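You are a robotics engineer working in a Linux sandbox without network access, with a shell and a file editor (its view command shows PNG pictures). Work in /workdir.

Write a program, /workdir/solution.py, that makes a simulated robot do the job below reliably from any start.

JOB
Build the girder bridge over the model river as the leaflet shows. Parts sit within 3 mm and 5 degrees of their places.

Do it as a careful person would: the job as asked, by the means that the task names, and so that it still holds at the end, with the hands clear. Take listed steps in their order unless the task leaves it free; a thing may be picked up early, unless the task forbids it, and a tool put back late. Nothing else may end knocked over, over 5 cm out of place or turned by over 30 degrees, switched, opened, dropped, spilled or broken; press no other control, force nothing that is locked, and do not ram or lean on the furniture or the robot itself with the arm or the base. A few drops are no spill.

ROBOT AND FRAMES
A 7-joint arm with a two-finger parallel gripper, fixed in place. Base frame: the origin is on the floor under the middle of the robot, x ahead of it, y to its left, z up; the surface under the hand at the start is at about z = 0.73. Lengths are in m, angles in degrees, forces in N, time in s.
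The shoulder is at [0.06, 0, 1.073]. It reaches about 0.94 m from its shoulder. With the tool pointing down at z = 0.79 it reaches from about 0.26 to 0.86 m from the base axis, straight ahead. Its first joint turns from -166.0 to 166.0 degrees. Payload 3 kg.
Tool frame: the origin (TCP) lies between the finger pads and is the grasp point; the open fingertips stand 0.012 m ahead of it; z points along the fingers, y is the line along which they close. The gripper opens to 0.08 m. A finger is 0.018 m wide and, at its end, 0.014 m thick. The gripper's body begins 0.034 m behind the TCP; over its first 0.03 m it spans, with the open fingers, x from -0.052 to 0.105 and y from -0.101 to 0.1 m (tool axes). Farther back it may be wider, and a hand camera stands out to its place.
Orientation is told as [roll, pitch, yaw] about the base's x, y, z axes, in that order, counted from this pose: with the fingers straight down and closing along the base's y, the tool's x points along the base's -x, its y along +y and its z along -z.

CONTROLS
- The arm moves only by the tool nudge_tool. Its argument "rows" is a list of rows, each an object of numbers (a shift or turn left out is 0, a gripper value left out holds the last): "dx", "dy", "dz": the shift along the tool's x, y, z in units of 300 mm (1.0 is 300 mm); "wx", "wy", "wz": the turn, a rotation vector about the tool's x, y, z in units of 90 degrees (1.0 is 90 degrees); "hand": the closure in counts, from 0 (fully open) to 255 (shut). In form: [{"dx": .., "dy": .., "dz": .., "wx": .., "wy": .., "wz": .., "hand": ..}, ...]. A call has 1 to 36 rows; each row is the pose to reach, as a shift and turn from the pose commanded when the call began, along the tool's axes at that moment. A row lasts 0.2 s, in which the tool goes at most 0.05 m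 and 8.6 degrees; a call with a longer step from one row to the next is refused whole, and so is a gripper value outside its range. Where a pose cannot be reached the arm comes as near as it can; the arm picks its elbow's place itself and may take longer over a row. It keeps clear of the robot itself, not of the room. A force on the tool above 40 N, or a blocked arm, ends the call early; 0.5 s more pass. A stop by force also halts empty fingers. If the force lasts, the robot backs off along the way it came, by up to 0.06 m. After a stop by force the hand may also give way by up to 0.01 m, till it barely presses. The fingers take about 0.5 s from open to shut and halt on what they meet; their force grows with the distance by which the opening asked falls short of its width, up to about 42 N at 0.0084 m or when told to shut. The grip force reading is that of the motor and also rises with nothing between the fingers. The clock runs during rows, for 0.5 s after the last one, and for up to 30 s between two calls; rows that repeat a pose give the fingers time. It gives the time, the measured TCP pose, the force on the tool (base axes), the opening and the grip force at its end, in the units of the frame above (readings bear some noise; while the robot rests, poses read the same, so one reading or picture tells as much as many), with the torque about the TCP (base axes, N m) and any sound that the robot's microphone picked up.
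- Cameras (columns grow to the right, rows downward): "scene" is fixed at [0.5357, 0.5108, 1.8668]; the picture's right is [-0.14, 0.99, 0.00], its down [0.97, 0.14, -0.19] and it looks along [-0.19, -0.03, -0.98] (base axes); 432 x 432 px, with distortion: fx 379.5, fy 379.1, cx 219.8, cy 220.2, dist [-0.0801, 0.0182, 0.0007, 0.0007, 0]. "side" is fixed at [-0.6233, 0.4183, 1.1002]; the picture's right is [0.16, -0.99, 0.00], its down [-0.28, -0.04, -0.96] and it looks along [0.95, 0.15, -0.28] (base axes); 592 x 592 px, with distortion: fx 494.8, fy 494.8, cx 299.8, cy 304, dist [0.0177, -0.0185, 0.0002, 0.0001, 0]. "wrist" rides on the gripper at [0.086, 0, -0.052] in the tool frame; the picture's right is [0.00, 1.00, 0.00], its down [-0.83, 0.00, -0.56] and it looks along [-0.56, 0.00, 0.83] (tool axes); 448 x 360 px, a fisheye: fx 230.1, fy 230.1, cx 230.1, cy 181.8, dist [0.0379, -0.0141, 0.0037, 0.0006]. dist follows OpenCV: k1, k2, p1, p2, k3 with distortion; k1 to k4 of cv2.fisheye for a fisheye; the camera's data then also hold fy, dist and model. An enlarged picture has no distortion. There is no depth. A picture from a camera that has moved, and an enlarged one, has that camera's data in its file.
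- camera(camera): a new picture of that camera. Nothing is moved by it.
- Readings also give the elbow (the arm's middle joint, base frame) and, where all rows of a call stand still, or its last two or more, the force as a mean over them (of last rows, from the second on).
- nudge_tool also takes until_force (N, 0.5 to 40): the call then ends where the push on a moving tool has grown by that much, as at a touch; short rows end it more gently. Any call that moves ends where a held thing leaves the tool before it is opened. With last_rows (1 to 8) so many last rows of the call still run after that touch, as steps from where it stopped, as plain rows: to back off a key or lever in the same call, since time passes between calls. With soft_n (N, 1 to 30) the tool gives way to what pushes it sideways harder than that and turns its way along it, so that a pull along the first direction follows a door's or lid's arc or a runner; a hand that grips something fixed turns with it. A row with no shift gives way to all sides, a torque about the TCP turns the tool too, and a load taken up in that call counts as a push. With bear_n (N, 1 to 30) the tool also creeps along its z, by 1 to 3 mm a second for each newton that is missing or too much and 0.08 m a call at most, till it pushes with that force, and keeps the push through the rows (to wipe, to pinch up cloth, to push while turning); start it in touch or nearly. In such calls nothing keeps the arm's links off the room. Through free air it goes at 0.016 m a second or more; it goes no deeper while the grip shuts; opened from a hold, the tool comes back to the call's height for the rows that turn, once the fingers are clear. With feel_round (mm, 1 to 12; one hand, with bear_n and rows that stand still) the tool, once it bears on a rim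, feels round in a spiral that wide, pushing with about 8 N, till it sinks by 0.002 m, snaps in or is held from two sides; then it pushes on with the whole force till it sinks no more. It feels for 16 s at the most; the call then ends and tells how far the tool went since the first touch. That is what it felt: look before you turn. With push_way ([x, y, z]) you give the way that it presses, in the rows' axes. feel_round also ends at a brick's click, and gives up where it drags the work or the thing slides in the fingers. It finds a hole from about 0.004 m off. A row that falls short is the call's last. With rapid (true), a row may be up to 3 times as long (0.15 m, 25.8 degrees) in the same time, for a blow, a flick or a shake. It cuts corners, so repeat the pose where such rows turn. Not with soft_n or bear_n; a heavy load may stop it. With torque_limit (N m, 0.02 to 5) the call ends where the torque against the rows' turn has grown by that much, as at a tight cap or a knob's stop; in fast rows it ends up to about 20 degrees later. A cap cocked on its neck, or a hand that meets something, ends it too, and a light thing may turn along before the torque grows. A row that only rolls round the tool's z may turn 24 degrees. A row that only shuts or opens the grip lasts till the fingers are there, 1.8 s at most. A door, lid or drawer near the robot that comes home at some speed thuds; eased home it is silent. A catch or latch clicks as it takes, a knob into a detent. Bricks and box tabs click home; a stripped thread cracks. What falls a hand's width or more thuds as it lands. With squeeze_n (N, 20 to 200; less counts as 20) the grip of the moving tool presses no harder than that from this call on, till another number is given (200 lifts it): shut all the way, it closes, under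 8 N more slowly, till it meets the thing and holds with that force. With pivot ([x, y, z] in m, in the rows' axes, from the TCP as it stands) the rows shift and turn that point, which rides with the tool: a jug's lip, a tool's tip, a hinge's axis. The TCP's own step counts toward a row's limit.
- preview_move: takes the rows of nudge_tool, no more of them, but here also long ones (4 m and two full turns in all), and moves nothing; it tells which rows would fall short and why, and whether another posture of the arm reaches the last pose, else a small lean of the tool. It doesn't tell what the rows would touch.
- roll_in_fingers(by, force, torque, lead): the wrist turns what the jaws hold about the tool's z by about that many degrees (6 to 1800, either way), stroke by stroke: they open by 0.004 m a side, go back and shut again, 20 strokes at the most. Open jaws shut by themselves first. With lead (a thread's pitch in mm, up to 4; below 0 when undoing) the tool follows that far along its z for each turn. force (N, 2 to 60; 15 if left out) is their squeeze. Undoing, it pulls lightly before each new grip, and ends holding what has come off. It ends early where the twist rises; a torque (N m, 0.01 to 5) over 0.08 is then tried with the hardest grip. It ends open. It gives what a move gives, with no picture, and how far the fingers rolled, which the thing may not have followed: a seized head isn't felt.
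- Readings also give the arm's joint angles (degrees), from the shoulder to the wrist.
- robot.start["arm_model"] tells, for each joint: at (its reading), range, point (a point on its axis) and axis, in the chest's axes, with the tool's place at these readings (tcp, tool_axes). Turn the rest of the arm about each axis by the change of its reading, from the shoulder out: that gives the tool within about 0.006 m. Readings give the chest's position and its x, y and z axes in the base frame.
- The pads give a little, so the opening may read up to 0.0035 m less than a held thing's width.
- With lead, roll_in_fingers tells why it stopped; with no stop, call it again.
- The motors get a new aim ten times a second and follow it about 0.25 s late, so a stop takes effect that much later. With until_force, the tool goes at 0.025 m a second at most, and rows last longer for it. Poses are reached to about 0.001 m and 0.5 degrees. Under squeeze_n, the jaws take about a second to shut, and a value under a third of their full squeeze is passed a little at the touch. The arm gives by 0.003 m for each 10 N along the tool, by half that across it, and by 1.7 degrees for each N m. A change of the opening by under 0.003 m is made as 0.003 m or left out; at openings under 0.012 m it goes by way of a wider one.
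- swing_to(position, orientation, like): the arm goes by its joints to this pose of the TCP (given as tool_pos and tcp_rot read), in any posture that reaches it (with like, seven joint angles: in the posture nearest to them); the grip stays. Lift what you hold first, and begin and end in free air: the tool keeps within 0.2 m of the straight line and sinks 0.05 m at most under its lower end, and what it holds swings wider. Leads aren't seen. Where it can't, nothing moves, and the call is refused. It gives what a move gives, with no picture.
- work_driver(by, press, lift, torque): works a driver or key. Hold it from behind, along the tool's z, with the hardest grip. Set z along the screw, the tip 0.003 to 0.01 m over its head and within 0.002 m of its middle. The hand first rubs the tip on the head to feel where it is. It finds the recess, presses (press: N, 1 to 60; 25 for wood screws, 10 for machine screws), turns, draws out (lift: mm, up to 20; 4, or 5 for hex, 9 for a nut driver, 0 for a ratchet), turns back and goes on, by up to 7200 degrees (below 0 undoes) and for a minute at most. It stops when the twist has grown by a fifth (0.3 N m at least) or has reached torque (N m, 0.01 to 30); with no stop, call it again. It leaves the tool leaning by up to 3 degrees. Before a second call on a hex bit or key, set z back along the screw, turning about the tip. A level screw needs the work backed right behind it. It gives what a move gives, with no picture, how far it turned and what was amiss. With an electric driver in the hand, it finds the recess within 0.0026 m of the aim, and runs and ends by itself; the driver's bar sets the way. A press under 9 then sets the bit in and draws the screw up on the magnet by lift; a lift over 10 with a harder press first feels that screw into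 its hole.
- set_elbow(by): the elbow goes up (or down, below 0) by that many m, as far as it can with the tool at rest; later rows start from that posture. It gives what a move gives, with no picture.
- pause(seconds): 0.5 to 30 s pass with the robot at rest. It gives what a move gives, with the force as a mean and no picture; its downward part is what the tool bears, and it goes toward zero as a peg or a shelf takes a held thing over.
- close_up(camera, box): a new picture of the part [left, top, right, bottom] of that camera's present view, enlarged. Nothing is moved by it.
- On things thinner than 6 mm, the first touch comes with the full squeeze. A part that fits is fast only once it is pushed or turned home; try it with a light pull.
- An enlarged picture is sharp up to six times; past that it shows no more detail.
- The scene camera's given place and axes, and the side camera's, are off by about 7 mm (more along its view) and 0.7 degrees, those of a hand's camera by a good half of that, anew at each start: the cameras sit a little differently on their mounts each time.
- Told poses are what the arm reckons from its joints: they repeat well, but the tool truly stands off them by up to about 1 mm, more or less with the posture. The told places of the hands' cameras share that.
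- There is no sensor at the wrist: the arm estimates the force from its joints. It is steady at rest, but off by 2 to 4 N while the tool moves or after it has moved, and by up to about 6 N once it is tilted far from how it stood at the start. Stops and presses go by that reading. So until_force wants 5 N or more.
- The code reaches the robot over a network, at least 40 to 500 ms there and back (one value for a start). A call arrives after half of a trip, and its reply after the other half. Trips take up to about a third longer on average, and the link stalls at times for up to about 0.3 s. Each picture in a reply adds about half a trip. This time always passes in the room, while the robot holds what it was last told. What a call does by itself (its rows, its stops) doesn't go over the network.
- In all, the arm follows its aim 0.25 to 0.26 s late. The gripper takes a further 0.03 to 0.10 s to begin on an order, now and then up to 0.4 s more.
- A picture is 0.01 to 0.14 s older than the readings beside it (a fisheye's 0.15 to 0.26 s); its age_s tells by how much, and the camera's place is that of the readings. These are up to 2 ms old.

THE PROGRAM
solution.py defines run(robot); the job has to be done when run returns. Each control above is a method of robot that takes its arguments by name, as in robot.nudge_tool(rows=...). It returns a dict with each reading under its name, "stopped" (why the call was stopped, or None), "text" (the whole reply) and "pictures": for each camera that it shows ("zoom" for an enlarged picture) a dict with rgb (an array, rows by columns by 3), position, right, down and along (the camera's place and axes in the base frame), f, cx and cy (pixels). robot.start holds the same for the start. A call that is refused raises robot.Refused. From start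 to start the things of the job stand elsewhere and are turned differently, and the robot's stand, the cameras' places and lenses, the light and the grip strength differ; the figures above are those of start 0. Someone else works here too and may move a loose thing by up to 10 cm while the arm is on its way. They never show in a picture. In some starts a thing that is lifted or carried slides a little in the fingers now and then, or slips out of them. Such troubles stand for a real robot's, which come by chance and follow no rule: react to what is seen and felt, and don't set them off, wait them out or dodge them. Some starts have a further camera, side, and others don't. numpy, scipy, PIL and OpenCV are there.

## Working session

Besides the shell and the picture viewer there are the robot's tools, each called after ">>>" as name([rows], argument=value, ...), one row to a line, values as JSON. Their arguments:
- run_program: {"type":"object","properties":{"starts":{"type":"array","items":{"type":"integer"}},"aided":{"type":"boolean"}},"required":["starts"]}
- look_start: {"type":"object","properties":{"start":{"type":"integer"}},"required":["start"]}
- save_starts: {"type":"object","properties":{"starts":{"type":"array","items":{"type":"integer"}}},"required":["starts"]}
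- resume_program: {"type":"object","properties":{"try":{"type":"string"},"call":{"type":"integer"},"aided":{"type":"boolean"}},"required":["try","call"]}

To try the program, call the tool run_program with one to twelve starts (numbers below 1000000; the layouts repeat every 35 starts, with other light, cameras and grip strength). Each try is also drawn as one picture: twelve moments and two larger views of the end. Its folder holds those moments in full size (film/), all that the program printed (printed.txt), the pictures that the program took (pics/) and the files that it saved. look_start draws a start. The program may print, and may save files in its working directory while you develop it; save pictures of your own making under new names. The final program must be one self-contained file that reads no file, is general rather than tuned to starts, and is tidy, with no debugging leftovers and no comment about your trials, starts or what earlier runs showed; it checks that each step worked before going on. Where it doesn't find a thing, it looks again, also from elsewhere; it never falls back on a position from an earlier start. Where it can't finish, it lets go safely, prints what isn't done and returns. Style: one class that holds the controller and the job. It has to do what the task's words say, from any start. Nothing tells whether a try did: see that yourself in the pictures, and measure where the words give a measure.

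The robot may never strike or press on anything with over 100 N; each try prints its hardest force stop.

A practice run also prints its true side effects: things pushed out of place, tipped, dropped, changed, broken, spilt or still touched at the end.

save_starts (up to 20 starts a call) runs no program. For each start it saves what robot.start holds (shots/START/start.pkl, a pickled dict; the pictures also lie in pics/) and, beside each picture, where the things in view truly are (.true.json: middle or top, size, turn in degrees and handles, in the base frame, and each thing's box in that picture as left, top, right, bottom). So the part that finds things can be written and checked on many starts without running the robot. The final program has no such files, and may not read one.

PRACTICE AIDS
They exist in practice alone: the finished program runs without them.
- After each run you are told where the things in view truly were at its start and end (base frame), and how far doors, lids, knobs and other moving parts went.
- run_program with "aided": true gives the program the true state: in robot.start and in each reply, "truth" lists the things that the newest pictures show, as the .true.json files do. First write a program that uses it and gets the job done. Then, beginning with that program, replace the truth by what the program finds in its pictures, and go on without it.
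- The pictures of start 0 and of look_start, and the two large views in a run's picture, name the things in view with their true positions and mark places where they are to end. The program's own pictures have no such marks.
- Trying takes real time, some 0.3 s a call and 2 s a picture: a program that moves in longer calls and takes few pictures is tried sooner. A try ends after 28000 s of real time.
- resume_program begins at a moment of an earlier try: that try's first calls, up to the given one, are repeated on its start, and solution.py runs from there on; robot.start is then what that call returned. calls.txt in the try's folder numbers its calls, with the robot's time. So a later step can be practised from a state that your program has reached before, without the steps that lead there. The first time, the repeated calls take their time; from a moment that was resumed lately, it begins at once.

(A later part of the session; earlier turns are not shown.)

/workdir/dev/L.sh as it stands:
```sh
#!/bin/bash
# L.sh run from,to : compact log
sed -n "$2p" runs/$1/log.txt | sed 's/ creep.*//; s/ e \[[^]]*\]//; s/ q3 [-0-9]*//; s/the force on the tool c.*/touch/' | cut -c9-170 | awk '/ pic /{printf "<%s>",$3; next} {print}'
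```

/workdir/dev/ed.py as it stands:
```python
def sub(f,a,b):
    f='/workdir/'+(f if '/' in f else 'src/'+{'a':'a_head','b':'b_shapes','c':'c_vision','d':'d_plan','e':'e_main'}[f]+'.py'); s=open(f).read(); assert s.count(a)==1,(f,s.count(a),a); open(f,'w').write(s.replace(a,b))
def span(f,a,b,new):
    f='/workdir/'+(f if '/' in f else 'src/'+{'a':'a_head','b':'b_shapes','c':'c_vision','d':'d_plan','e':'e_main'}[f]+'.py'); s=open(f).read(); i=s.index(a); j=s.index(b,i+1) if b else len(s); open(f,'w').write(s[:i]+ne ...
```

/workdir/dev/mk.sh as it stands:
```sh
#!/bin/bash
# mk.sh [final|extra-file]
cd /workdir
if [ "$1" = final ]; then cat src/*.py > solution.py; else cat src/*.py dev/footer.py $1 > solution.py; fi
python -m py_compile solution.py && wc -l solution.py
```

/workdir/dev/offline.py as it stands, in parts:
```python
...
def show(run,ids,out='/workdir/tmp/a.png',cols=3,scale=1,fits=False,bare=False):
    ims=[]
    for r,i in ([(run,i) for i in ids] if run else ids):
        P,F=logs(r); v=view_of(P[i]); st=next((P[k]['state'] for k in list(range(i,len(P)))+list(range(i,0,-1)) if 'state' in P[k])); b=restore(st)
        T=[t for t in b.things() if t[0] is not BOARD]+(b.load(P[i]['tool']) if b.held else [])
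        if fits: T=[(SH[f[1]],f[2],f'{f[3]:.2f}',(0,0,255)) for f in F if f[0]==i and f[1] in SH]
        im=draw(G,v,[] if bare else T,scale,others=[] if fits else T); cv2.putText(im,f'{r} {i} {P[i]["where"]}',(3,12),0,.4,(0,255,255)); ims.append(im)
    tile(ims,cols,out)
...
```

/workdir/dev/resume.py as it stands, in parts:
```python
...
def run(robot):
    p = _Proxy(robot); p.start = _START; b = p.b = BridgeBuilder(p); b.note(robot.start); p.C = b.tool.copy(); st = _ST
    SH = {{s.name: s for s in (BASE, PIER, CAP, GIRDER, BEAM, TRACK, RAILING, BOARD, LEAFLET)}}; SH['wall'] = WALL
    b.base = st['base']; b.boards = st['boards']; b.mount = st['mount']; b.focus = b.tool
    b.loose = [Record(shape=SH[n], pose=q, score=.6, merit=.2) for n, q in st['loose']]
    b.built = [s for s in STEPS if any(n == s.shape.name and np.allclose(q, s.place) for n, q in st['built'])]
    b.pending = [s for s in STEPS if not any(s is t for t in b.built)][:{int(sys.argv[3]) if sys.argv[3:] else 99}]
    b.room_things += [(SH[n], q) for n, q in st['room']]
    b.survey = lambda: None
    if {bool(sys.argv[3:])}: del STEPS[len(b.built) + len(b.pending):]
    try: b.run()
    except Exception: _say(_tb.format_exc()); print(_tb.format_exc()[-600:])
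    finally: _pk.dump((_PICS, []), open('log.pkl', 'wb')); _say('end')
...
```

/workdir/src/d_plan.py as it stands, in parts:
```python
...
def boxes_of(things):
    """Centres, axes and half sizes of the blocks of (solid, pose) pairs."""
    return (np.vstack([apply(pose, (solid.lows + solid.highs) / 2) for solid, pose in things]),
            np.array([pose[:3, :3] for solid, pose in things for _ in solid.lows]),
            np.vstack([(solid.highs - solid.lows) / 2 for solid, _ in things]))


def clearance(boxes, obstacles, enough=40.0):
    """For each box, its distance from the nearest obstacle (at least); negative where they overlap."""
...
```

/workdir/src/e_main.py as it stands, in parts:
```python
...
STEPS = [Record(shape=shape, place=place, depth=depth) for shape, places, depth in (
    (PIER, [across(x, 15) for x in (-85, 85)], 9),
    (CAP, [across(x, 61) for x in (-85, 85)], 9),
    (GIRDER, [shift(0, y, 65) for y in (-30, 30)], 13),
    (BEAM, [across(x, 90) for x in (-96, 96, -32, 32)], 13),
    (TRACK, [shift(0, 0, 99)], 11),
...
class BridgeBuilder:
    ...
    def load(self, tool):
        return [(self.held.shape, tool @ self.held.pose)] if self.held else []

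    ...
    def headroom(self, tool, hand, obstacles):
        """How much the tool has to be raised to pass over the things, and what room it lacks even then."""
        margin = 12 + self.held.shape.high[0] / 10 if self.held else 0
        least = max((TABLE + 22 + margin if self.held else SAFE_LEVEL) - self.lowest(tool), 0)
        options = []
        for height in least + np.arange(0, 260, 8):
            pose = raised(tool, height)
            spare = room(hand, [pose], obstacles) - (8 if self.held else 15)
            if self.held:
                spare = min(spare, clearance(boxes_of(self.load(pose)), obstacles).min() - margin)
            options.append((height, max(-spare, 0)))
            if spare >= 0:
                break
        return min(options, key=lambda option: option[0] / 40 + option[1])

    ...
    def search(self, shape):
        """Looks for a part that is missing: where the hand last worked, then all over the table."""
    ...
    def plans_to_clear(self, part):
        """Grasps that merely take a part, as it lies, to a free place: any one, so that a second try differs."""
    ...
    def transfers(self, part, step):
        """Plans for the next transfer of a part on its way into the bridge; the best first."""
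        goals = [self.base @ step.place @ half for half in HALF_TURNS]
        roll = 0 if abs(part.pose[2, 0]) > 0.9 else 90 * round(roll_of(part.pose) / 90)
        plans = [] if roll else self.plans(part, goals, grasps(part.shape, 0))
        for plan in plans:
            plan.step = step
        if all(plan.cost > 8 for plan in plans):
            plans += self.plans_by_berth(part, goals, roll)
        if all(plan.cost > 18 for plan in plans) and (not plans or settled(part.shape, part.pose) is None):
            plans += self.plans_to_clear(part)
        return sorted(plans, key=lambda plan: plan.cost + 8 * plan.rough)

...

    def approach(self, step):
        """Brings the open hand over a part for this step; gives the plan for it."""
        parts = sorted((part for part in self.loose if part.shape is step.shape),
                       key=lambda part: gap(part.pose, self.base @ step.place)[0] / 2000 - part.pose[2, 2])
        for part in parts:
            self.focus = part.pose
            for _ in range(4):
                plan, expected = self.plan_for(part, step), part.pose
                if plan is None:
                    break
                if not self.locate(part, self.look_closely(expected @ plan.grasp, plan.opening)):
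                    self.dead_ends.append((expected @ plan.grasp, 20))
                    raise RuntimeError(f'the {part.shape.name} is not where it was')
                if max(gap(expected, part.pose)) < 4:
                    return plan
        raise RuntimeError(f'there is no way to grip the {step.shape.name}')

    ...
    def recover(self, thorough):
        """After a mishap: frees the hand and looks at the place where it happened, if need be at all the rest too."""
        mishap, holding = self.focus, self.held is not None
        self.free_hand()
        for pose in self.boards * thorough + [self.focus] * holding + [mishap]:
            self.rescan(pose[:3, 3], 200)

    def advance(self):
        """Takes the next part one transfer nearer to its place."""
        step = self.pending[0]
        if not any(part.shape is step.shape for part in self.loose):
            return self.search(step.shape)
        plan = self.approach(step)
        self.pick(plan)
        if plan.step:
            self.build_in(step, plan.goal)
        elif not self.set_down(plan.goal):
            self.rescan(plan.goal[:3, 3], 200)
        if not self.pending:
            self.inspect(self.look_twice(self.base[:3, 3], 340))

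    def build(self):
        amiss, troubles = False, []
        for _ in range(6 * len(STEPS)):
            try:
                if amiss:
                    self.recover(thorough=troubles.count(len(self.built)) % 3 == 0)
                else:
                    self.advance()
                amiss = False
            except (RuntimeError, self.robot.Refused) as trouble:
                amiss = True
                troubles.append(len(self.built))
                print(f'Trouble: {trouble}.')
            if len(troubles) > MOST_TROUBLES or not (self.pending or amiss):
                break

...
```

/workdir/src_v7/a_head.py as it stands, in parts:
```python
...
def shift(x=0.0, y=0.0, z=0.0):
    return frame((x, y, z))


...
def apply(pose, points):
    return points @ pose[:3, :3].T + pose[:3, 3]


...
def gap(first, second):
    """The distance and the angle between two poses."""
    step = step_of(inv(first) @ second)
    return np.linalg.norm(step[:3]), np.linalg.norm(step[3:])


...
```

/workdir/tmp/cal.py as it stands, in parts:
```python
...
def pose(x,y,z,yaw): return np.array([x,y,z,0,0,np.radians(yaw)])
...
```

```bash
cd /workdir && python - <<'E'
import sys; sys.path.insert(0,'dev')
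from ed import *
sub('e','''        """Plans for the next transfer of a part on its way into the bridge; the best first."""
''','''        """Plans for the next transfer of a part on its way into the bridge, or out of the way; the best first."""
        if part.shape is not step.shape:
            return sorted(self.plans_to_clear(part), key=lambda plan: plan.cost)
''')
sub('e','''    def approach(self, step):
        """Brings the open hand over a part for this step; gives the plan for it."""
''','''    def neighbours(self, parts):
        """The other loose parts that lie within a finger's width of these, the nearest first."""
        boxes = boxes_of([(part.shape, part.pose) for part in parts])
        others = [(clearance(boxes_of([(other.shape, other.pose)]), boxes).min(), other)
                  for other in self.loose if other.shape is not parts[0].shape]
        return [other for distance, other in sorted(others, key=lambda pair: pair[0]) if distance < 25]

    def approach(self, step, stuck):
        """Brings the open hand over a part for this step or, if stuck, over one that hems it in; gives the plan."""
''')
sub('e','''        for part in parts:
            self.focus = part.pose
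''','''        for part in parts + self.neighbours(parts) * stuck:
            self.focus = part.pose
''')
sub('e','''    def advance(self):''','''    def advance(self, stuck):''')
sub('e','''self.approach(step)''','''self.approach(step, stuck)''')
sub('e','''            try:
                if amiss:
                    self.recover(thorough=troubles.count(len(self.built)) % 3 == 0)
                else:
                    self.advance()
''','''            setbacks = troubles.count(len(self.built))
            try:
                if amiss:
                    self.recover(thorough=setbacks % 3 == 0)
                else:
                    self.advance(stuck=setbacks > 1)
''')
E
python dev/resume.py 029_start354 58 1 && dev/mk.sh dev/res.py
```

```text
call 212 look_aside built 5
1699 solution.py
```

>>> resume_program(try="029_start354", call=211, aided=true)

```text
start 354: the program ran to its end; ended at 919 s after 222 calls; force stops 0; side effects: gb beam b0 is still touched; picture: runs/035_start354/film.png
truly, at the start (base frame, m): river base middle [0.451, 0.407, 0.742], turned -106.0 degrees; stone pier middle [0.163, 0.738, 0.765], turned 53.0 degrees; pier cap middle [0.043, 0.665, 0.746], turned -15.0 degrees; plate girder middle [0.262, 0.757, 0.757], turned -50.0 degrees; cross beam middle [0.196, 0.603, 0.748], turned 82.0 degrees; cross beam middle [0.198, 0.463, 0.74], turned -81.0 degrees; bridge railing middle [0.23, 0.73, 0.758], turned -50.0 degrees; stone pier middle [0.64, 0.061, 0.765], turned -49.0 degrees; pier cap middle [0.595, 0.114, 0.746], turned -49.0 degrees; plate girder middle [0.738, 0.275, 0.757], turned -49.0 degrees; cross beam middle [0.554, 0.161, 0.748], turned -49.0 degrees; cross beam middle [0.492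, 0.17, 0.748], turned 134.0 degrees; bridge railing middle [0.706, 0.248, 0.758], turned -49.0 degrees; track deck middle [0.657, 0.205, 0.747], turned -49.0 degrees; bridge parts board middle [0.173, 0.683, 0.743], turned -50.0 degrees
truly, at the end (base frame, m): river base middle [0.451, 0.407, 0.742], turned -106.0 degrees; stone pier middle [0.475, 0.489, 0.773], turned 73.0 degrees; pier cap middle [0.475, 0.488, 0.8], turned -107.0 degrees; plate girder middle [0.48, 0.398, 0.815], turned -106.0 degrees; cross beam middle [0.184, 0.664, 0.748], turned 87.0 degrees; cross beam middle [0.198, 0.463, 0.74], turned -81.0 degrees; bridge railing middle [0.231, 0.731, 0.758], turned -50.0 degrees; stone pier middle [0.427, 0.326, 0.773], turned 74.0 degrees; pier cap middle [0.427, 0.325, 0.8], turned -107.0 degrees; plate girder middle [0.534, 0.183, 0.747], turned 43.0 degrees; cross beam middle [0.556, 0.163, 0.748], turned -49.0 degrees; cross beam middle [0.483, 0.184, 0.744], turned 33.0 degrees; bridge railing middle [0.708, 0.25, 0.758], turned -49.0 degrees; track deck middle [0.659, 0.207, 0.747], turned -49.0 degrees; bridge deck board middle [0.653, 0.201, 0.743], turned -49.0 degrees
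Trouble: the girder is not where it was.
Trouble: the fingers met something beside the girder.
Trouble: the fingers met something beside the girder.
Trouble: the fingers met something beside the girder.
Trouble: the fingers met something beside the girder.
Trouble: the fingers met something beside the girder.
574, in run
    stage()
    ~~~~~^^
  File "solution.py", line 1572, in <lambda>
    for stage in (lambda: (self.survey(), self.build()), self.free_hand):
                                          ~~~~~~~~~~^^
  File "solution.py", line 1560, in build
    self.recover(thorough=setbacks % 3 == 0)
    ~~~~~~~~~~~~^^^^^^^^^^^^^^^^^^^^^^^^^^^^
  File "solution.py", line 1673, in _recover
    if _NREC[n] > 5: raise KeyError('dev abort: too many troubles on one step')
                     ^^^^^^^^^^^^^^^^^^^^^^^^^^^^^^^^^^^^^^^^^^^^^^^^^^^^^^^^^^
KeyError: 'dev abort: too many troubles on one step'
```

```bash
cd /workdir && dev/L.sh 035_start354 1,75 | cut -c1-175 | sed 's/ q \[[^]]*\]//'
```

```text
== complete girder 5
  plan 15.51 grasp [0 2.9 8.4][30.4 8.6 5] open 22.6 clear
  #3 nudge 15 [] t=431.9 [708.3 266.6 845.1] [-13.6, 9.1, 133.0] F [4 -2 0] w 22.6 
<0>  #5 nudge 8 [] t=434.5 [737.3 288.1 823.8] [14.2, 9.5, 133.0] F [2 -3 -1] w 22.6 
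<1>  locate girder 1.0 [1.4 -1.9 0.8 -1.5 0 0] [739.6 274.8 765.2][134.4 0.5 -49.4] m=0.75/0.32 n=739
  #7 nudge 2 [] t=436.1 [737.8 284.1 804.5] [15.6, 9.2, 133.2] F [4 -2 -2] w 22.6 
  #8 nudge 5 ['until'] t=438.6 [733.2 271.1 760.3] [16.0, 8.9, 133.3] F [2 -3 1] w 22.6 
  #9 nudge 2 ['squee'] t=439.9 [734.4 271.2 766] [16.2, 9.4, 133.4] F [1 -5 10] w 5.2 
  #10 nudge 4 [] t=441.3 [738.2 275.1 782.5] [16.3, 9.3, 133.4] F [3 -1 -3] w 5.2 
  #11 nudge 2 [] t=442.4 [739.5 275.1 788] [16.3, 9.3, 133.4] F [4 -2 -2] w 5.2 
== set_down 5
  #12 nudge 24 [] t=447.9 [143.3 578.6 804.6] [14.5, 9.8, 162.1] F [1 -2 1] w 5.2 
  #13 nudge 1 [] t=448.8 [143.9 580.6 805] [14.5, 9.8, 162.1] F [4 -2 -1] w 5.2 
  #14 nudge 3 ['until'] t=450.3 [140.5 570.6 786.6] [14.9, 10.1, 162.2] F [4 -2 1] w 5.2 
  #15 nudge 2 ['until'] t=451.4 [140.5 571 774.1] [14.5, 9.8, 162.1] F [3 -1 0] w 5.2 
  #16 nudge 2 ['until'] t=452.9 [141.3 572 766.1] [14.4, 9.8, 162.1] F [3 -1 1] w 5.2 stopped in row 2: touch
  #17 nudge 2 [] t=454.1 [141.2 572 766.1] [14.5, 9.8, 162.1] F [2 -1 0] w 25.2 
  #18 nudge 5 [] t=455.8 [136.3 587.6 818.8] [14.5, 9.8, 162.1] F [4 -4 0] w 25.2 
== rescan 5
  #20 nudge 15 [] t=459.6 [136.1 537.9 993.6] [-0.3, -1.2, 81.9] F [1 -4 -2] w 80.0 
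<2>  #23 nudge 8 [] t=462.3 [153 637.7 990.9] [-0.1, 21.3, 81.5] F [2 -3 -3] w 80.0 
<3>  loose girder [152.4 605.3 742.3][94.3 0.2 -20.4] 0.7
  ?? UNKNOWN beam [0.184, 0.664, 0.748] 87.0 0
  ?? UNKNOWN beam [0.198, 0.463, 0.74] -81.0 0
  ?? UNKNOWN railing [0.231, 0.731, 0.758] -50.0 0
  ?? UNKNOWN beam [0.556, 0.163, 0.748] -49.0 0
  ?? UNKNOWN beam [0.494, 0.172, 0.748] 134.0 0
  ?? UNKNOWN railing [0.708, 0.249, 0.758] -49.0 0
  ?? UNKNOWN deck [0.659, 0.207, 0.747] -49.0 0
== complete girder 5
  plan 12.55 grasp [0 10.5 22][90 0 0] open 46.0 clear
  #27 nudge 15 [] t=487.4 [158.4 621 838] [23.5, -0.2, 159.4] F [4 -1 -1] w 46.1 
<4>  #29 nudge 8 [] t=490.0 [143.3 580.7 818.9] [-3.9, -0.1, 159.8] F [2 -4 0] w 46.1 
<5>  locate girder 1.0 [1.5 -0.6 -0.2 -4.2 -0.1 0] [153.9 605 741.8][90.1 0.2 -20.5] m=0.75/0.37 n=760
  plan 20.30 grasp [84 12.8 22][-90 0 125] open 46.0 berth
  #33 nudge 24 [] t=512.8 [282 581.2 832.3] [-7.0, 54.0, 4.5] F [-1 0 -2] w 46.1 
  #34 nudge 4 [] t=514.3 [297.2 580.4 832.1] [-28.0, 55.1, -20.5] F [0 -2 0] w 46.1 
<6>  #36 nudge 8 [] t=516.8 [267.6 539.1 821.9] [-0.2, 54.9, -20.4] F [0 0 -2] w 46.1 
<7>  locate girder 1.0 [-1.2 -0.4 -0.3 -1 0.1 0.1] [152.8 605.8 741.3][89 0 -20.4] m=0.77/0.43 n=863
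  #38 nudge 2 [] t=518.5 [258.1 542.8 778.8] [-1.6, 55.0, -21.8] F [0 -2 -1] w 46.1 
  #39 nudge 5 ['until'] t=520.9 [224.3 555.7 754.2] [-1.5, 54.9, -21.8] F [2 -3 0] w 46.1 
  #40 nudge 2 ['squee'] t=522.2 [224.6 555.6 754.3] [-1.5, 54.9, -21.8] F [2 -2 0] w 30.7 
  #41 nudge 4 [] t=523.7 [224.7 556.1 776.5] [-1.5, 54.9, -21.8] F [0 -2 -3] w 30.7 
== set_down 5
  #42 nudge 24 [] t=529.2 [593.9 249.1 975.1] [-0.2, -35.0, 11.0] F [3 -5 2] w 30.7 
<8>  hold [2 -1.2 2.1 -0.7 -2.5 -0.7] m=0.76/0.27 n=543
  #44 nudge 2 ['until'] t=531.7 [593.3 248.5 958.6] [-0.3, -32.3, 9.8] F [4 -3 2] w 30.7 
<9>  hold [0.1 -0.1 0 -0.1 0 0] m=0.73/0.26 n=543
  #46 nudge 2 ['until'] t=533.9 [593.7 249.4 957.9] [-0.2, -32.6, 9.7] F [3 -4 5] w 30.7 stopped in row 2: touch
  #47 nudge 3 ['until'] t=535.2 [593.2 248.7 957.9] [-0.3, -32.6, 9.7] F [2 -6 2] w 30.7 stopped in row 2: touch
  #48 nudge 2 [] t=536.5 [593.3 248.8 957.9] [-0.3, -32.6, 9.7] F [3 -6 1] w 50.8 
  #49 nudge 5 [] t=538.2 [564.3 243.7 1004.3] [-0.3, -32.6, 9.7] F [2 -4 0] w 50.8 
<10>  STOOD? girder believed tilt -0.2 [605.8 252.7 870.5] [([0.48, 0.398, 0.815], 0), ([0.687, 0.349, 0.768], 92)]
== complete girder 5
  plan 1.24 grasp [0 0 32.9][180 -30 180] open 20.0 direct
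  #53 nudge 20 [] t=544.2 [614.4 170.8 920.8] [-28.5, -48.1, 130.9] F [-2 -3 1] w 19.7 
<11>  #55 nudge 7 [] t=546.5 [616.4 193.5 898.4] [-0.3, -60.0, 100.8] F [2 -6 -1] w 19.7 
<12>  locate girder 0.0 [-0.2 -2.6 -1.5 0.3 0.5 -1] [604.6 273.3 870.3][56.2 -88.9 44.5] m=0.11/-0.02 n=668
  locate girder 0.0 [1.9 1.6 1.1 -2.3 -2.2 2.7] [613 237.4 872.6][-129.1 -85.5 47.5] m=0.14/-0.01 n=519
!! approach the girder is not where it was [0.11, 0.11, 0.11, 0.1, 0.11, 0.09, 0.12, 0.09]
== recover 5
  #57 nudge 2 [] t=548.4 [616.4 193.4 898.4] [-0.4, -59.9, 100.9] F [2 -6 -1] w 26.7 
```

```bash
cd /workdir && python - <<'E'
import sys; sys.path.insert(0,'dev')
from ed import *
sub('dev/resume.py',"""[:{int(sys.argv[3]) if sys.argv[3:] else 99}]""","")
sub('dev/resume.py',"""    if {bool(sys.argv[3:])}: del STEPS[len(b.built) + len(b.pending):]
""","""    goal = len(b.built) + {int(sys.argv[3]) if sys.argv[3:] else 99}; adv = b.advance
    def advance(**k):
        if len(b.built) >= goal: raise KeyError('dev: far enough')
        return adv(**k)
    b.advance = advance
""")
sub('dev/resume.py',"print(_tb.format_exc()[-600:])","print(_tb.format_exc()[-100:])")
sub('dev/footer.py',"print(_tb.format_exc()[-600:])","print(_tb.format_exc()[-200:])")
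E
python dev/resume.py 029_start354 58 1 && dev/mk.sh dev/res.py
```

```text
call 212 look_aside built 5
1703 solution.py
```

>>> resume_program(try="029_start354", call=211, aided=true)

```text
start 354: the program ran to its end; ended at 1261 s after 260 calls; force stops 1, the hardest at 40 N; side effects: none; picture: runs/036_start354/film.png
truly, at the start (base frame, m): river base middle [0.451, 0.407, 0.742], turned -106.0 degrees; stone pier middle [0.163, 0.738, 0.765], turned 53.0 degrees; pier cap middle [0.043, 0.665, 0.746], turned -15.0 degrees; plate girder middle [0.262, 0.757, 0.757], turned -50.0 degrees; cross beam middle [0.196, 0.603, 0.748], turned 82.0 degrees; cross beam middle [0.198, 0.463, 0.74], turned -81.0 degrees; bridge railing middle [0.23, 0.73, 0.758], turned -50.0 degrees; stone pier middle [0.64, 0.061, 0.765], turned -49.0 degrees; pier cap middle [0.595, 0.114, 0.746], turned -49.0 degrees; plate girder middle [0.738, 0.275, 0.757], turned -49.0 degrees; cross beam middle [0.554, 0.161, 0.748], turned -49.0 degrees; cross beam middle [0.492, 0.17, 0.748], turned 134.0 degrees; bridge railing middle [0.706, 0.248, 0.758], turned -49.0 degrees; track deck middle [0.657, 0.205, 0.747], turned -49.0 degrees; bridge parts board middle [0.173, 0.683, 0.743], turned -50.0 degrees
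truly, at the end (base frame, m): river base middle [0.451, 0.407, 0.742], turned -106.0 degrees; stone pier middle [0.385, 0.503, 0.758], turned -27.0 degrees; pier cap middle [0.382, 0.474, 0.76], turned 163.0 degrees; plate girder middle [0.345, 0.705, 0.738], turned -162.0 degrees; cross beam middle [0.159, 0.709, 0.748], turned 97.0 degrees; cross beam middle [0.198, 0.463, 0.74], turned -81.0 degrees; bridge railing middle [0.193, 0.785, 0.758], turned -40.0 degrees; stone pier middle [0.427, 0.326, 0.773], turned 74.0 degrees; pier cap middle [0.428, 0.326, 0.8], turned -103.0 degrees; plate girder middle [0.048, 0.673, 0.741], turned 100.0 degrees; cross beam middle [0.495, 0.227, 0.748], turned 4.0 degrees; cross beam middle [0.48, 0.177, 0.748], turned -167.0 degrees; bridge railing middle [0.708, 0.249, 0.758], turned -49.0 degrees; track deck middle [0.658, 0.206, 0.747], turned -49.0 degrees; bridge parts board middle [0.146, 0.728, 0.743], turned -40.0 degrees
Trouble: the girder has slipped from the fingers.
Trouble: stopped in row 14: the force on the tool passed its limit at 40 N (the readings are from after the stop); the commanded pose is now the measured one.
Trouble: the girder is not where it was.
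Trouble: there is no way to grip the girder.
Trouble: there is no way to grip the girder.
Trouble: the girder is not where it was.
Trouble: the girder is not where it was.
Trouble: there is no way to grip the girder.
^^^^^^^^^^^^^^^^^^^^^^^^^^^^^^^^^^^^^^^^^^^^^^
KeyError: 'dev abort: too many troubles on one step'
```

```bash
cd /workdir && tail -n +8 tmp/surv_new.txt; R=$(ls runs | tail -1); grep '==\|!!\|??\|plan\|STOOD\|misfit' runs/$R/log.txt | cut -c1-170
```

```text
022_start194 13 13  19s
022_start196 13 13  18s
022_start202 13 13  18s
022_start209 13 13  20s
024_start211 13 13  20s
024_start215 13 13  18s
024_start219 13 13  18s
024_start222 13 13  19s
024_start230 13 13  20s
024_start235 13 13  20s
025_start243 13 13  18s
025_start250 13 13  19s
025_start262 13 13  19s
025_start275 13 13  19s
027_start280 13 13  18s
027_start283 13 13  19s
027_start289 13 13  19s
027_start301 13 13  20s
027_start304 13 13  20s
027_start307 13 13 pier:9/t90 19s
027_start311 13 13  19s
027_start314 13 13 pier:8/t90 23s
028_start322 13 13  18s
028_start326 13 13  19s
028_start330 13 13  19s
028_start333 13 13  20s
028_start342 13 13  20s
028_start349 13 13  18s
029_start351 13 13  20s
029_start354 13 13  19s
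029_start355 13 13  20s
029_start356 13 13  18s
029_start358 13 13  18s
029_start360 13 13  20s
029_start362 13 13  20s
029_start364 13 13  20s
029_start367 13 13 girder:4/t0 19s
[    3] == complete girder 5
[   55]   plan 15.51 grasp [0 2.9 8.4][30.4 8.6 5] open 22.6 clear
[   93] == set_down 5
[  132] == rescan 5
[  152] == complete girder 5
[  183]   plan 11.91 grasp [0 10.5 22][90 0 0] open 46.0 clear
[  220] == set_down 5
[  229] !! go the girder has slipped from the fingers []
[  229] == recover 5
[  233] == rescan 5
[  253] == complete girder 5
[  285]   plan 12.87 grasp [-70 10.5 22][90 0 0] open 46.0 clear
[  324]   plan 25.27 grasp [0 13.4 22][90 0 30] open 46.0 berth
[  358] == set_down 5
[  425]   STOOD? girder believed tilt -0.3 [575 134.2 852.4] [([0.48, 0.398, 0.815], 0), ([0.575, 0.134, 0.853], 90)]
[  425] == complete girder 5
[  431]   plan 7.38 grasp [-42 0 33][180 35 180] open 20.0 berth
[  478] == set_down 5
[  495] !! go stopped in row 14: the force on the tool passed its limit at 40 N (the readings are from after the stop); the commanded pose is now the measured one []
[  495] == recover 5
[  501] == set_down 5
[  579] == rescan 5
[  627]   ?? UNKNOWN pier [0.385, 0.503, 0.758] -27.0 85
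[  627]   ?? UNKNOWN cap [0.382, 0.474, 0.76] 163.0 87
[  627]   ?? UNKNOWN girder [0.345, 0.705, 0.738] -162.0 93
[  627]   ?? UNKNOWN railing [0.193, 0.785, 0.758] -40.0 0
[  627]   ?? UNKNOWN girder [0.25, 0.788, 0.751] 134.0 89
[  627]   ?? UNKNOWN beam [0.495, 0.227, 0.748] 4.0 0
[  627]   ?? UNKNOWN beam [0.48, 0.177, 0.748] -167.0 0
[  627] == rescan 5
[  703]   ?? UNKNOWN pier [0.385, 0.503, 0.758] -27.0 85
[  703]   ?? UNKNOWN cap [0.382, 0.474, 0.76] 163.0 87
[  703]   ?? UNKNOWN girder [0.345, 0.705, 0.738] -162.0 93
[  703]   ?? UNKNOWN railing [0.193, 0.785, 0.758] -40.0 0
[  703]   ?? UNKNOWN girder [0.25, 0.788, 0.751] 134.0 89
[  703]   ?? UNKNOWN beam [0.495, 0.227, 0.748] 4.0 0
[  703]   ?? UNKNOWN beam [0.48, 0.177, 0.748] -167.0 0
[  703] == complete girder 5
[  703] == search 5
[  703] == rescan 5
[  759]   ?? UNKNOWN pier [0.385, 0.503, 0.758] -27.0 85
[  759]   ?? UNKNOWN cap [0.382, 0.474, 0.76] 163.0 87
[  759]   ?? UNKNOWN girder [0.345, 0.705, 0.738] -162.0 93
[  759]   ?? UNKNOWN girder [0.25, 0.788, 0.751] 134.0 89
[  759]   ?? UNKNOWN beam [0.495, 0.227, 0.748] 4.0 0
[  759]   ?? UNKNOWN beam [0.48, 0.177, 0.748] -167.0 0
[  759] == rescan 5
[  872]   ?? UNKNOWN pier [0.385, 0.503, 0.758] -27.0 85
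[  872]   ?? UNKNOWN cap [0.382, 0.474, 0.76] 163.0 87
[  872]   ?? UNKNOWN girder [0.345, 0.705, 0.738] -162.0 93
[  872]   ?? UNKNOWN girder [0.25, 0.788, 0.751] 134.0 89
[  872] == rescan 5
[  952]   misfit girder inf [-11.5 0 1.5 2.6 -0.1 -0.1] [476.9 387.1 796.5][2.6 -0.1 72.8] m=0.20/-0.01 n=920
[  953]   misfit girder inf [-11.5 0 1.5 2.6 -0.1 -0.1] [476.9 387.1 796.5][2.6 -0.1 72.8] m=0.20/-0.01 n=920
[ 1046]   ?? UNKNOWN pier [0.385, 0.503, 0.758] -27.0 85
[ 1046]   ?? UNKNOWN cap [0.382, 0.474, 0.76] 163.0 87
[ 1046]   ?? UNKNOWN girder [0.345, 0.705, 0.738] -162.0 93
[ 1046]   ?? UNKNOWN girder [0.25, 0.788, 0.751] 134.0 89
[ 1046] == rescan 4
[ 1192]   ?? UNKNOWN pier [0.385, 0.503, 0.758] -27.0 85
[ 1192]   ?? UNKNOWN cap [0.382, 0.474, 0.76] 163.0 87
[ 1192]   ?? UNKNOWN girder [0.345, 0.705, 0.738] -162.0 93
[ 1192]   ?? UNKNOWN railing [0.193, 0.785, 0.758] -40.0 0
[ 1192]   ?? UNKNOWN girder [0.25, 0.788, 0.751] 134.0 89
[ 1192] == complete girder 4
[ 1272]   plan 13.82 grasp [-84 10.5 22][-90 0 180] open 46.0 clear
[ 1327]   plan 13.90 grasp [-84 10.5 22][-90 0 180] open 46.0 clear
[ 1362] == set_down 4
[ 1398] == rescan 4
[ 1457]   ?? UNKNOWN pier [0.385, 0.503, 0.758] -27.0 85
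[ 1457]   ?? UNKNOWN cap [0.382, 0.474, 0.76] 163.0 87
[ 1457]   ?? UNKNOWN girder [0.345, 0.705, 0.738] -162.0 93
[ 1457]   ?? UNKNOWN railing [0.193, 0.785, 0.758] -40.0 0
[ 1457] == complete girder 4
[ 1553]   plan 12.52 grasp [0 10.5 22][90 0 0] open 46.0 clear
[ 1584] !! approach the girder is not where it was [0.32, 0.32, 0.3, 0.32, 0.3, 0.32, 0.3, 0.33]
[ 1584] == recover 4
[ 1596] == rescan 4
[ 1661]   ?? UNKNOWN pier [0.385, 0.503, 0.758] -27.0 85
[ 1661]   ?? UNKNOWN cap [0.382, 0.474, 0.76] 163.0 87
[ 1661]   ?? UNKNOWN girder [0.345, 0.705, 0.738] -162.0 93
[ 1661]   ?? UNKNOWN railing [0.193, 0.785, 0.758] -40.0 0
[ 1661] == complete girder 4
[ 1746]   plan 23.75 grasp [-98 3.5 18.5][75 0 0] open 50.7 clear
[ 1821]   plan 12.41 grasp [0 10.5 22][-90 0 180] open 46.0 clear
[ 1857] !! approach there is no way to grip the girder [0.52, 0.51, 0.69, 0.59, 0.51, 0.59, 0.47, 0.5]
[ 1857] == recover 4
[ 1879] == rescan 4
[ 1929]   ?? UNKNOWN pier [0.385, 0.503, 0.758] -27.0 85
[ 1929]   ?? UNKNOWN cap [0.382, 0.474, 0.76] 163.0 87
[ 1929]   ?? UNKNOWN girder [0.345, 0.705, 0.738] -162.0 93
[ 1929]   ?? UNKNOWN railing [0.193, 0.785, 0.758] -40.0 0
[ 1929] == complete girder 4
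[ 2001]   plan 27.18 grasp [0 13.4 22][90 0 30] open 46.0 berth
[ 2035] !! approach there is no way to grip the girder [0.39, 0.3, 0.36, 0.32, 0.37, 0.33, 0.38, 0.29]
[ 2035] == recover 4
[ 2064] == rescan 4
[ 2136]   ?? UNKNOWN pier [0.385, 0.503, 0.758] -27.0 85
[ 2136]   ?? UNKNOWN cap [0.382, 0.474, 0.76] 163.0 87
[ 2136]   ?? UNKNOWN girder [0.345, 0.705, 0.738] -162.0 93
[ 2136] == rescan 4
[ 2258]   ?? UNKNOWN pier [0.385, 0.503, 0.758] -27.0 85
[ 2258]   ?? UNKNOWN cap [0.382, 0.474, 0.76] 163.0 87
[ 2258]   ?? UNKNOWN girder [0.345, 0.705, 0.738] -162.0 93
[ 2258]   ?? UNKNOWN railing [0.193, 0.785, 0.758] -40.0 0
[ 2258] == rescan 4
[ 2396]   ?? UNKNOWN pier [0.385, 0.503, 0.758] -27.0 85
[ 2396]   ?? UNKNOWN cap [0.382, 0.474, 0.76] 163.0 87
[ 2396]   ?? UNKNOWN girder [0.345, 0.705, 0.738] -162.0 93
[ 2396]   ?? UNKNOWN railing [0.193, 0.785, 0.758] -40.0 0
[ 2396] == complete girder 4
[ 2465]   plan 12.09 grasp [0 10.5 22][-90 0 180] open 46.0 clear
[ 2481] !! approach the girder is not where it was [0.18, 0.13, 0.31, 0.27, 0.16, 0.24, 0.16, 0.16]
[ 2481] == recover 4
[ 2487] == rescan 4
[ 2538]   ?? UNKNOWN pier [0.385, 0.503, 0.758] -27.0 85
[ 2538]   ?? UNKNOWN cap [0.382, 0.474, 0.76] 163.0 87
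[ 2538]   ?? UNKNOWN girder [0.345, 0.705, 0.738] -162.0 93
[ 2538] == complete girder 4
[ 2603]   plan 10.35 grasp [0 10.5 22][-90 0 180] open 46.0 clear
[ 2619] !! approach the girder is not where it was [0.3, 0.23, 0.34, 0.39, 0.35, 0.33, 0.31, 0.29]
[ 2619] == recover 4
[ 2627] == rescan 4
[ 2677]   ?? UNKNOWN pier [0.385, 0.503, 0.758] -27.0 85
[ 2677]   ?? UNKNOWN cap [0.382, 0.474, 0.76] 163.0 87
[ 2677]   ?? UNKNOWN girder [0.345, 0.705, 0.738] -162.0 93
[ 2677] == complete girder 4
[ 2731]   plan 27.84 grasp [-70 13.3 22][-90 0 135] open 46.0 berth
[ 2762] !! approach there is no way to grip the girder [0.42, 0.42, 0.41, 0.45, 0.43, 0.78, 0.37, 0.78]
    self.recover(thorough=setbacks % 3 == 0)
```

```bash
cd /workdir && n=$(grep -n STOOD runs/036_start354/log.txt | head -1 | cut -d: -f1); dev/L.sh 036_start354 $n,$((n+34)) | cut -c1-190
```

```text
  STOOD? girder believed tilt -0.3 [575 134.2 852.4] [([0.48, 0.398, 0.815], 0), ([0.575, 0.134, 0.853], 90)]
== complete girder 5
  plan 7.38 grasp [-42 0 33][180 35 180] open 20.0 berth
  #71 nudge 23 [] t=563.7 [604.2 214.5 937.7] [-28.2, 54.6, 40.7] F [2 0 -1] w 19.7 q [51 -40 80 -13 99 -30] 
  #72 set_e 0 ['by'] t=565.0 [604.6 214.2 938.1] [-28.6, 54.6, 40.5] F [2 2 0] w 19.7 q [46 -22 80 -24 102 -23] 
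<15>  #74 nudge 8 [] t=567.5 [620.6 174 925.7] [-0.6, 54.9, 40.2] F [0 0 0] w 19.7 q [56 -20 59 -5 118 -25] 
<16>  locate girder 1.0 [-0.6 -1.2 -0.9 -0.5 -0.2 0.3] [560.8 120.3 852.9][-15.8 89.7 25.4] m=0.58/0.24 n=765
  locate girder 1.0 [-0.6 0.3 -4.3 0.4 1.1 0.1] [592.7 148 853.8][174.3 88.7 35.2] m=0.48/0.12 n=653
  #76 nudge 2 [] t=569.3 [613.4 166.3 920.6] [-0.6, 54.9, 41.0] F [0 -2 0] w 19.7 q [54 -20 65 -6 115 -26] 
  #77 nudge 5 ['until'] t=571.7 [586.7 142.4 894.6] [-0.7, 54.9, 41.0] F [3 0 -1] w 19.7 q [48 -20 79 -6 106 -24] 
  #78 nudge 2 ['squee'] t=573.0 [586.7 142.8 894.7] [-0.7, 54.9, 40.6] F [3 -1 -1] w 6.1 q [48 -20 79 -6 106 -24] 
  #79 nudge 4 [] t=574.5 [586.2 142.4 916.6] [-0.6, 54.9, 40.7] F [1 -2 -3] w 6.1 q [46 -20 79 -7 108 -25] 
== set_down 5
  #80 nudge 24 [] t=578.0 [480.7 410.5 998.6] [8.3, 12.9, 86.5] F [4 -4 3] w 9.9 q [20 -5 101 -1 75 -41] stopped in row 14: the force on the tool passed its limit
!! go stopped in row 14: the force on the tool passed its limit at 40 N (the readings are from after the stop); the commanded pose is now the measured one []
== recover 5
  #81 nudge 2 [] t=579.1 [482.4 411.3 1013.5] [8.5, 12.7, 86.9] F [5 -2 0] w 8.4 q [19 -4 99 -1 77 -41] 
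== set_down 5
  #82 nudge 18 [] t=583.4 [280.8 721.7 811.3] [1.0, -35.7, 128.9] F [1 -4 0] w 6.1 q [55 27 87 24 30 -87] 
  #83 nudge 2 [] t=584.4 [286.8 724 809.7] [0.1, -35.6, 129.7] F [0 -2 2] w 6.1 q [56 26 85 23 30 -87] 
<17>  hold [0.1 0 0.8 -0.5 12.1 0.3] m=0.54/0.03 n=108
  #85 nudge 6 ['until'] t=587.8 [287.2 722.8 789.8] [-0.7, -46.8, 130.0] F [2 -2 -1] w 6.1 q [63 38 86 29 26 -101] 
<18>  hold [5 0 0.7 -0.2 -1.8 -1.7] m=0.59/0.04 n=115
  #87 nudge 2 ['until'] t=589.5 [286.6 723.8 788.8] [-0.4, -46.2, 129.3] F [2 -3 -2] w 6.1 q [63 37 86 29 25 -100] stopped in row 2: touch
  #88 nudge 2 ['until'] t=590.7 [287.3 723.9 788.1] [0.1, -45.8, 128.2] F [2 -4 0] w 6.1 q [62 36 86 29 25 -99] stopped in row 2: touch
  #89 nudge 2 [] t=591.9 [287.1 723.9 788.8] [0.5, -45.3, 128.0] F [1 -4 2] w 26.1 q [62 36 86 28 25 -98] 
  #90 nudge 5 [] t=593.6 [311.5 692.5 825.8] [0.2, -45.8, 128.1] F [1 -2 -1] w 26.1 q [56 38 93 30 27 -100] 
  #91 nudge 6 [] t=595.5 [311.9 692.6 944.8] [0.2, -45.7, 128.1] F [1 -3 -1] w 26.1 q [42 41 97 29 34 -92] 
== rescan 5
  #93 nudge 14 [] t=599.5 [250.2 716.5 994.9] [0.3, -1.2, 74.9] F [2 0 0] w 79.8 q [39 6 73 -4 67 2] 
<19>
```

View /workdir/runs/036_start354/film.png

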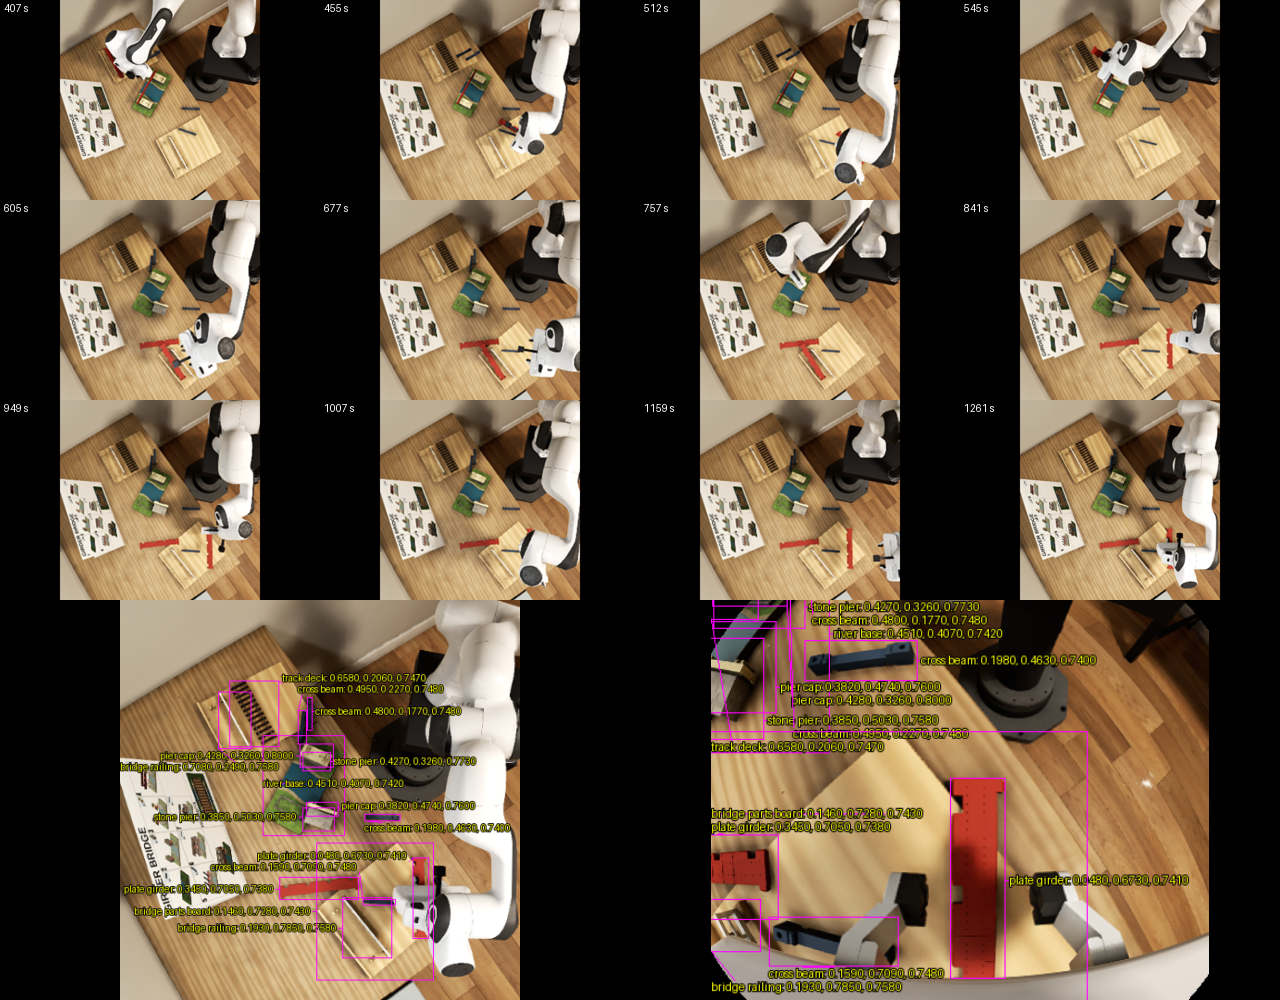

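```bash
cd /workdir && python - <<'E'
import glob,re
for d in sorted(glob.glob('runs/0[1-3]*')):
    try: L=open(d+'/log.txt').read().split('\n')
    except: continue
    if any('** DROP' in l for l in L): continue
    picks=0; ev=[]; t0=0
    for i,l in enumerate(L):
        if "'squee" in l: picks+=1; t0=float(re.search(r't=([\d.]+)',l)[1]); slid=0
        if 'slipped' in l and '!!' in l:
            m=re.search(r't=([\d.]+)',L[i-1]); r=re.search(r'nudge (\d+).*row (\d+)',L[i-1])
            ev.append(f"#{picks}:{l.split('the ')[1].split(' has')[0][:4]}+{float(m[1])-t0:.1f}s" if m else '?')
        if ' hold [' in l:
            v=[float(x) for x in re.search(r'\[([^\]]*)\] m',l[8:])[1].split()]
            if picks and not slid and (max(map(abs,v[:3]))>2.5 or max(map(abs,v[3:]))>3): slid=1; ev.append(f'#{picks}s')
    if any(':' in e for e in ev): print(d[5:],picks,*ev)
E
ls runs | grep -E '^0[1-3]' | awk -F'start' '!s[$2]++' | wc -l
```

```text
014_start101 3 #1:pier+5.3s
014_start91 21 #3s #4s #9:cros+3.9s #13s #20s
015_start108 19 #18:rail+3.2s
015_start109 16 #7s #13:trac+2.9s #16s
021_start126 16 #1:pier+1.4s #15s #16s
021_start143 21 #1s #4:cap+1.4s #8:gird+1.6s #15:cros+1.4s
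023_start194 19 #3:cap+4.0s #15:rail+3.0s
023_start196 4 #4:pier+3.1s
023_start209 35 #32:trac+1.4s
027_start283 15 #10:cros+3.4s
027_start304 15 #9:cros+3.6s
027_start314 15 #4s #5s #12:trac+1.4s
028_start333 15 #12:rail+3.6s
028_start349 17 #13:rail+3.3s
029_start354 7 #2:pier+3.6s #6:gird+3.2s
036_start354 5 #2:gird+3.8s #3s #4s
81
```

```bash
cd /workdir && python - <<'E'
import sys; sys.path.insert(0,'dev')
from ed import *
sub('e','''            if self.held:
                spare = min(spare, clearance(boxes_of(self.load(pose)), obstacles).min() - margin)
''','''            for shape, carried in self.load(pose):
                # A part that hangs on its end may slide down a long way before it leaves the fingers.
                sag = max(apply(carried, shape.vertices)[..., 2].max() - pose[2, 3] - margin, 0)
                boxes = boxes_of([(shape, carried), (shape, shift(z=-sag) @ carried)])
                spare = min(spare, clearance(boxes, obstacles).min() - margin)
''')
sub('e','''            for _ in range(4):
                plan, expected = self.plan_for''','''            for looks in range(4):
                plan, expected = self.plan_for''')
sub('e','''                if max(gap(expected, part.pose)) < 4:''','''                if max(gap(expected, part.pose)) < 4 and (looks or not plan.rough):''')
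E
dev/mk.sh dev/res.py
```

```text
1706 solution.py
```

>>> resume_program(try="029_start354", call=211, aided=true)

```text
start 354: the program ran to its end; ended at 636 s after 94 calls; force stops 0; side effects: none; picture: runs/037_start354/film.png
truly, at the start (base frame, m): river base middle [0.451, 0.407, 0.742], turned -106.0 degrees; stone pier middle [0.163, 0.738, 0.765], turned 53.0 degrees; pier cap middle [0.043, 0.665, 0.746], turned -15.0 degrees; plate girder middle [0.262, 0.757, 0.757], turned -50.0 degrees; cross beam middle [0.196, 0.603, 0.748], turned 82.0 degrees; cross beam middle [0.198, 0.463, 0.74], turned -81.0 degrees; bridge railing middle [0.23, 0.73, 0.758], turned -50.0 degrees; stone pier middle [0.64, 0.061, 0.765], turned -49.0 degrees; pier cap middle [0.595, 0.114, 0.746], turned -49.0 degrees; plate girder middle [0.738, 0.275, 0.757], turned -49.0 degrees; cross beam middle [0.554, 0.161, 0.748], turned -49.0 degrees; cross beam middle [0.492, 0.17, 0.748], turned 134.0 degrees; bridge railing middle [0.706, 0.248, 0.758], turned -49.0 degrees; track deck middle [0.657, 0.205, 0.747], turned -49.0 degrees; bridge parts board middle [0.173, 0.683, 0.743], turned -50.0 degrees
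truly, at the end (base frame, m): river base middle [0.451, 0.407, 0.742], turned -106.0 degrees; stone pier middle [0.475, 0.489, 0.773], turned 73.0 degrees; pier cap middle [0.476, 0.488, 0.8], turned -107.0 degrees; plate girder middle [0.48, 0.398, 0.815], turned -107.0 degrees; cross beam middle [0.197, 0.604, 0.748], turned 82.0 degrees; cross beam middle [0.198, 0.463, 0.74], turned -81.0 degrees; bridge railing middle [0.231, 0.731, 0.758], turned -50.0 degrees; stone pier middle [0.427, 0.326, 0.773], turned 74.0 degrees; pier cap middle [0.427, 0.325, 0.8], turned -107.0 degrees; plate girder middle [0.423, 0.415, 0.815], turned -106.0 degrees; cross beam middle [0.556, 0.162, 0.748], turned -49.0 degrees; cross beam middle [0.494, 0.171, 0.748], turned 134.0 degrees; bridge railing middle [0.708, 0.25, 0.758], turned -49.0 degrees; track deck middle [0.659, 0.207, 0.747], turned -49.0 degrees; bridge parts board middle [0.174, 0.684, 0.743], turned -50.0 degrees; bridge leaflet middle [0.742, 0.633, 0.863], turned -56.0 degrees
Trouble: the girder is not where it was.
enough')
                             ^^^^^^^^^^^^^^^^^^^^^^^^^^^^^^^^^
KeyError: 'dev: far enough'
```

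```bash
cd /workdir && R=$(ls runs | tail -1); grep '==\|!!\|plan\|STOOD\|misfit\|hold' runs/$R/log.txt | cut -c1-170 | head -50
```

```text
[    3] == complete girder 5
[   63]   plan 15.51 grasp [0 2.9 8.4][30.4 8.6 5] open 22.6 clear
[  122]   plan 15.55 grasp [0 2.8 9.9][31.6 17.2 10.3] open 24.0 clear
[  152] == set_down 5
[  198] == rescan 5
[  239] == complete girder 5
[  298]   plan 23.91 grasp [28 13.3 18][90 0 45] open 31.0 berth
[  349]   plan 20.45 grasp [0 13.3 22][90 0 45] open 46.0 berth
[  361] !! approach the girder is not where it was [0.72, 0.73, 0.74, 0.74, 0.74, 0.46, 0.46, 0.43]
[  361] == recover 5
[  368] == rescan 5
[  396] == complete girder 5
[  433]   plan 20.85 grasp [-14 13.3 22][90 0 45] open 46.0 berth
[  462] == set_down 5
[  485]   hold [1.6 -0.4 -0.3 0.3 -0.4 0.4] m=0.78/0.19 n=354
[  505]   hold [0.2 0 -0.1 0.1 -0.1 0.2] m=0.80/0.19 n=352
[  528]   STOOD? girder believed tilt 0.1 [613.1 167.1 853] [([0.48, 0.398, 0.815], 0), ([0.612, 0.167, 0.853], 90)]
[  528] == complete girder 5
[  531]   plan 7.50 grasp [0 0 38][170 -35 0] open 20.0 direct
[  583]   hold [1.2 0 -0.7 -1.1 0.6 0] m=0.64/0.16 n=367
[  593]   hold [0 0 0.1 -0.2 -0.1 -0.2] m=0.67/0.17 n=376
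[  618]   misfit girder 0.14 [0 0.1 0.3 0.1 -0.1 0.1] [422.4 414.3 796.4][0.1 -0.2 73.3] m=0.61/0.23 n=697
```

```bash
cd /workdir && n=$(grep -n 'not where' runs/037_start354/log.txt | head -1 | cut -d: -f1); dev/L.sh 037_start354 $((n-16)),$n | cut -c1-190; python -c "
import sys; sys.path.insert(0,'dev')
from offline import *
show('037_start354',[6,7,8,9],cols=4,scale=1)"
```

```text
  ?? UNKNOWN railing [0.231, 0.731, 0.758] -50.0 0
== complete girder 5
  plan 23.91 grasp [28 13.3 18][90 0 45] open 31.0 berth
  #33 nudge 24 [] t=522.7 [109.7 707.4 835] [19.9, 32.6, -174.6] F [2 -4 2] w 31.3 q [62 13 58 -42 87 -72] 
  #34 nudge 2 [] t=523.8 [109.3 706.3 834.6] [20.4, 32.7, -174.9] F [3 -3 1] w 31.3 q [62 13 57 -42 88 -72] 
<6>  #36 nudge 9 [] t=526.5 [116.6 663.6 822.6] [-9.2, 45.0, -176.7] F [3 -5 2] w 31.3 q [41 4 102 -70 51 -42] 
<7>  locate girder 1.0 [0.4 -1.4 0.2 -6.7 -0.1 -0.3] [124.3 691.4 741.6][89.9 0.2 9.5] m=0.74/0.33 n=702
  plan 20.45 grasp [0 13.3 22][90 0 45] open 46.0 berth
  #40 nudge 7 [] t=539.5 [63.9 643.8 831.1] [-28.2, 44.6, 159.3] F [3 -5 1] w 46.4 q [39 4 105 -71 58 -19] 
<8>  #42 nudge 7 [] t=541.9 [89.1 664.8 819.5] [0.0, 44.7, -170.8] F [6 -4 3] w 46.4 q [43 8 97 -64 58 -49] 
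<9>  locate girder 0.0 [-0.4 1 0.9 2.3 0 0.1] [124.1 690.4 742.6][92.1 0.2 9.5] m=0.45/0.09 n=805
  locate girder 0.0 [2.4 0 -3.4 -8.2 -2.2 5.2] [133.3 650 741.1][-96 5.5 11.5] m=0.40/0.04 n=661
!! approach the girder is not where it was [0.72, 0.73, 0.74, 0.74, 0.74, 0.46, 0.46, 0.43]
```

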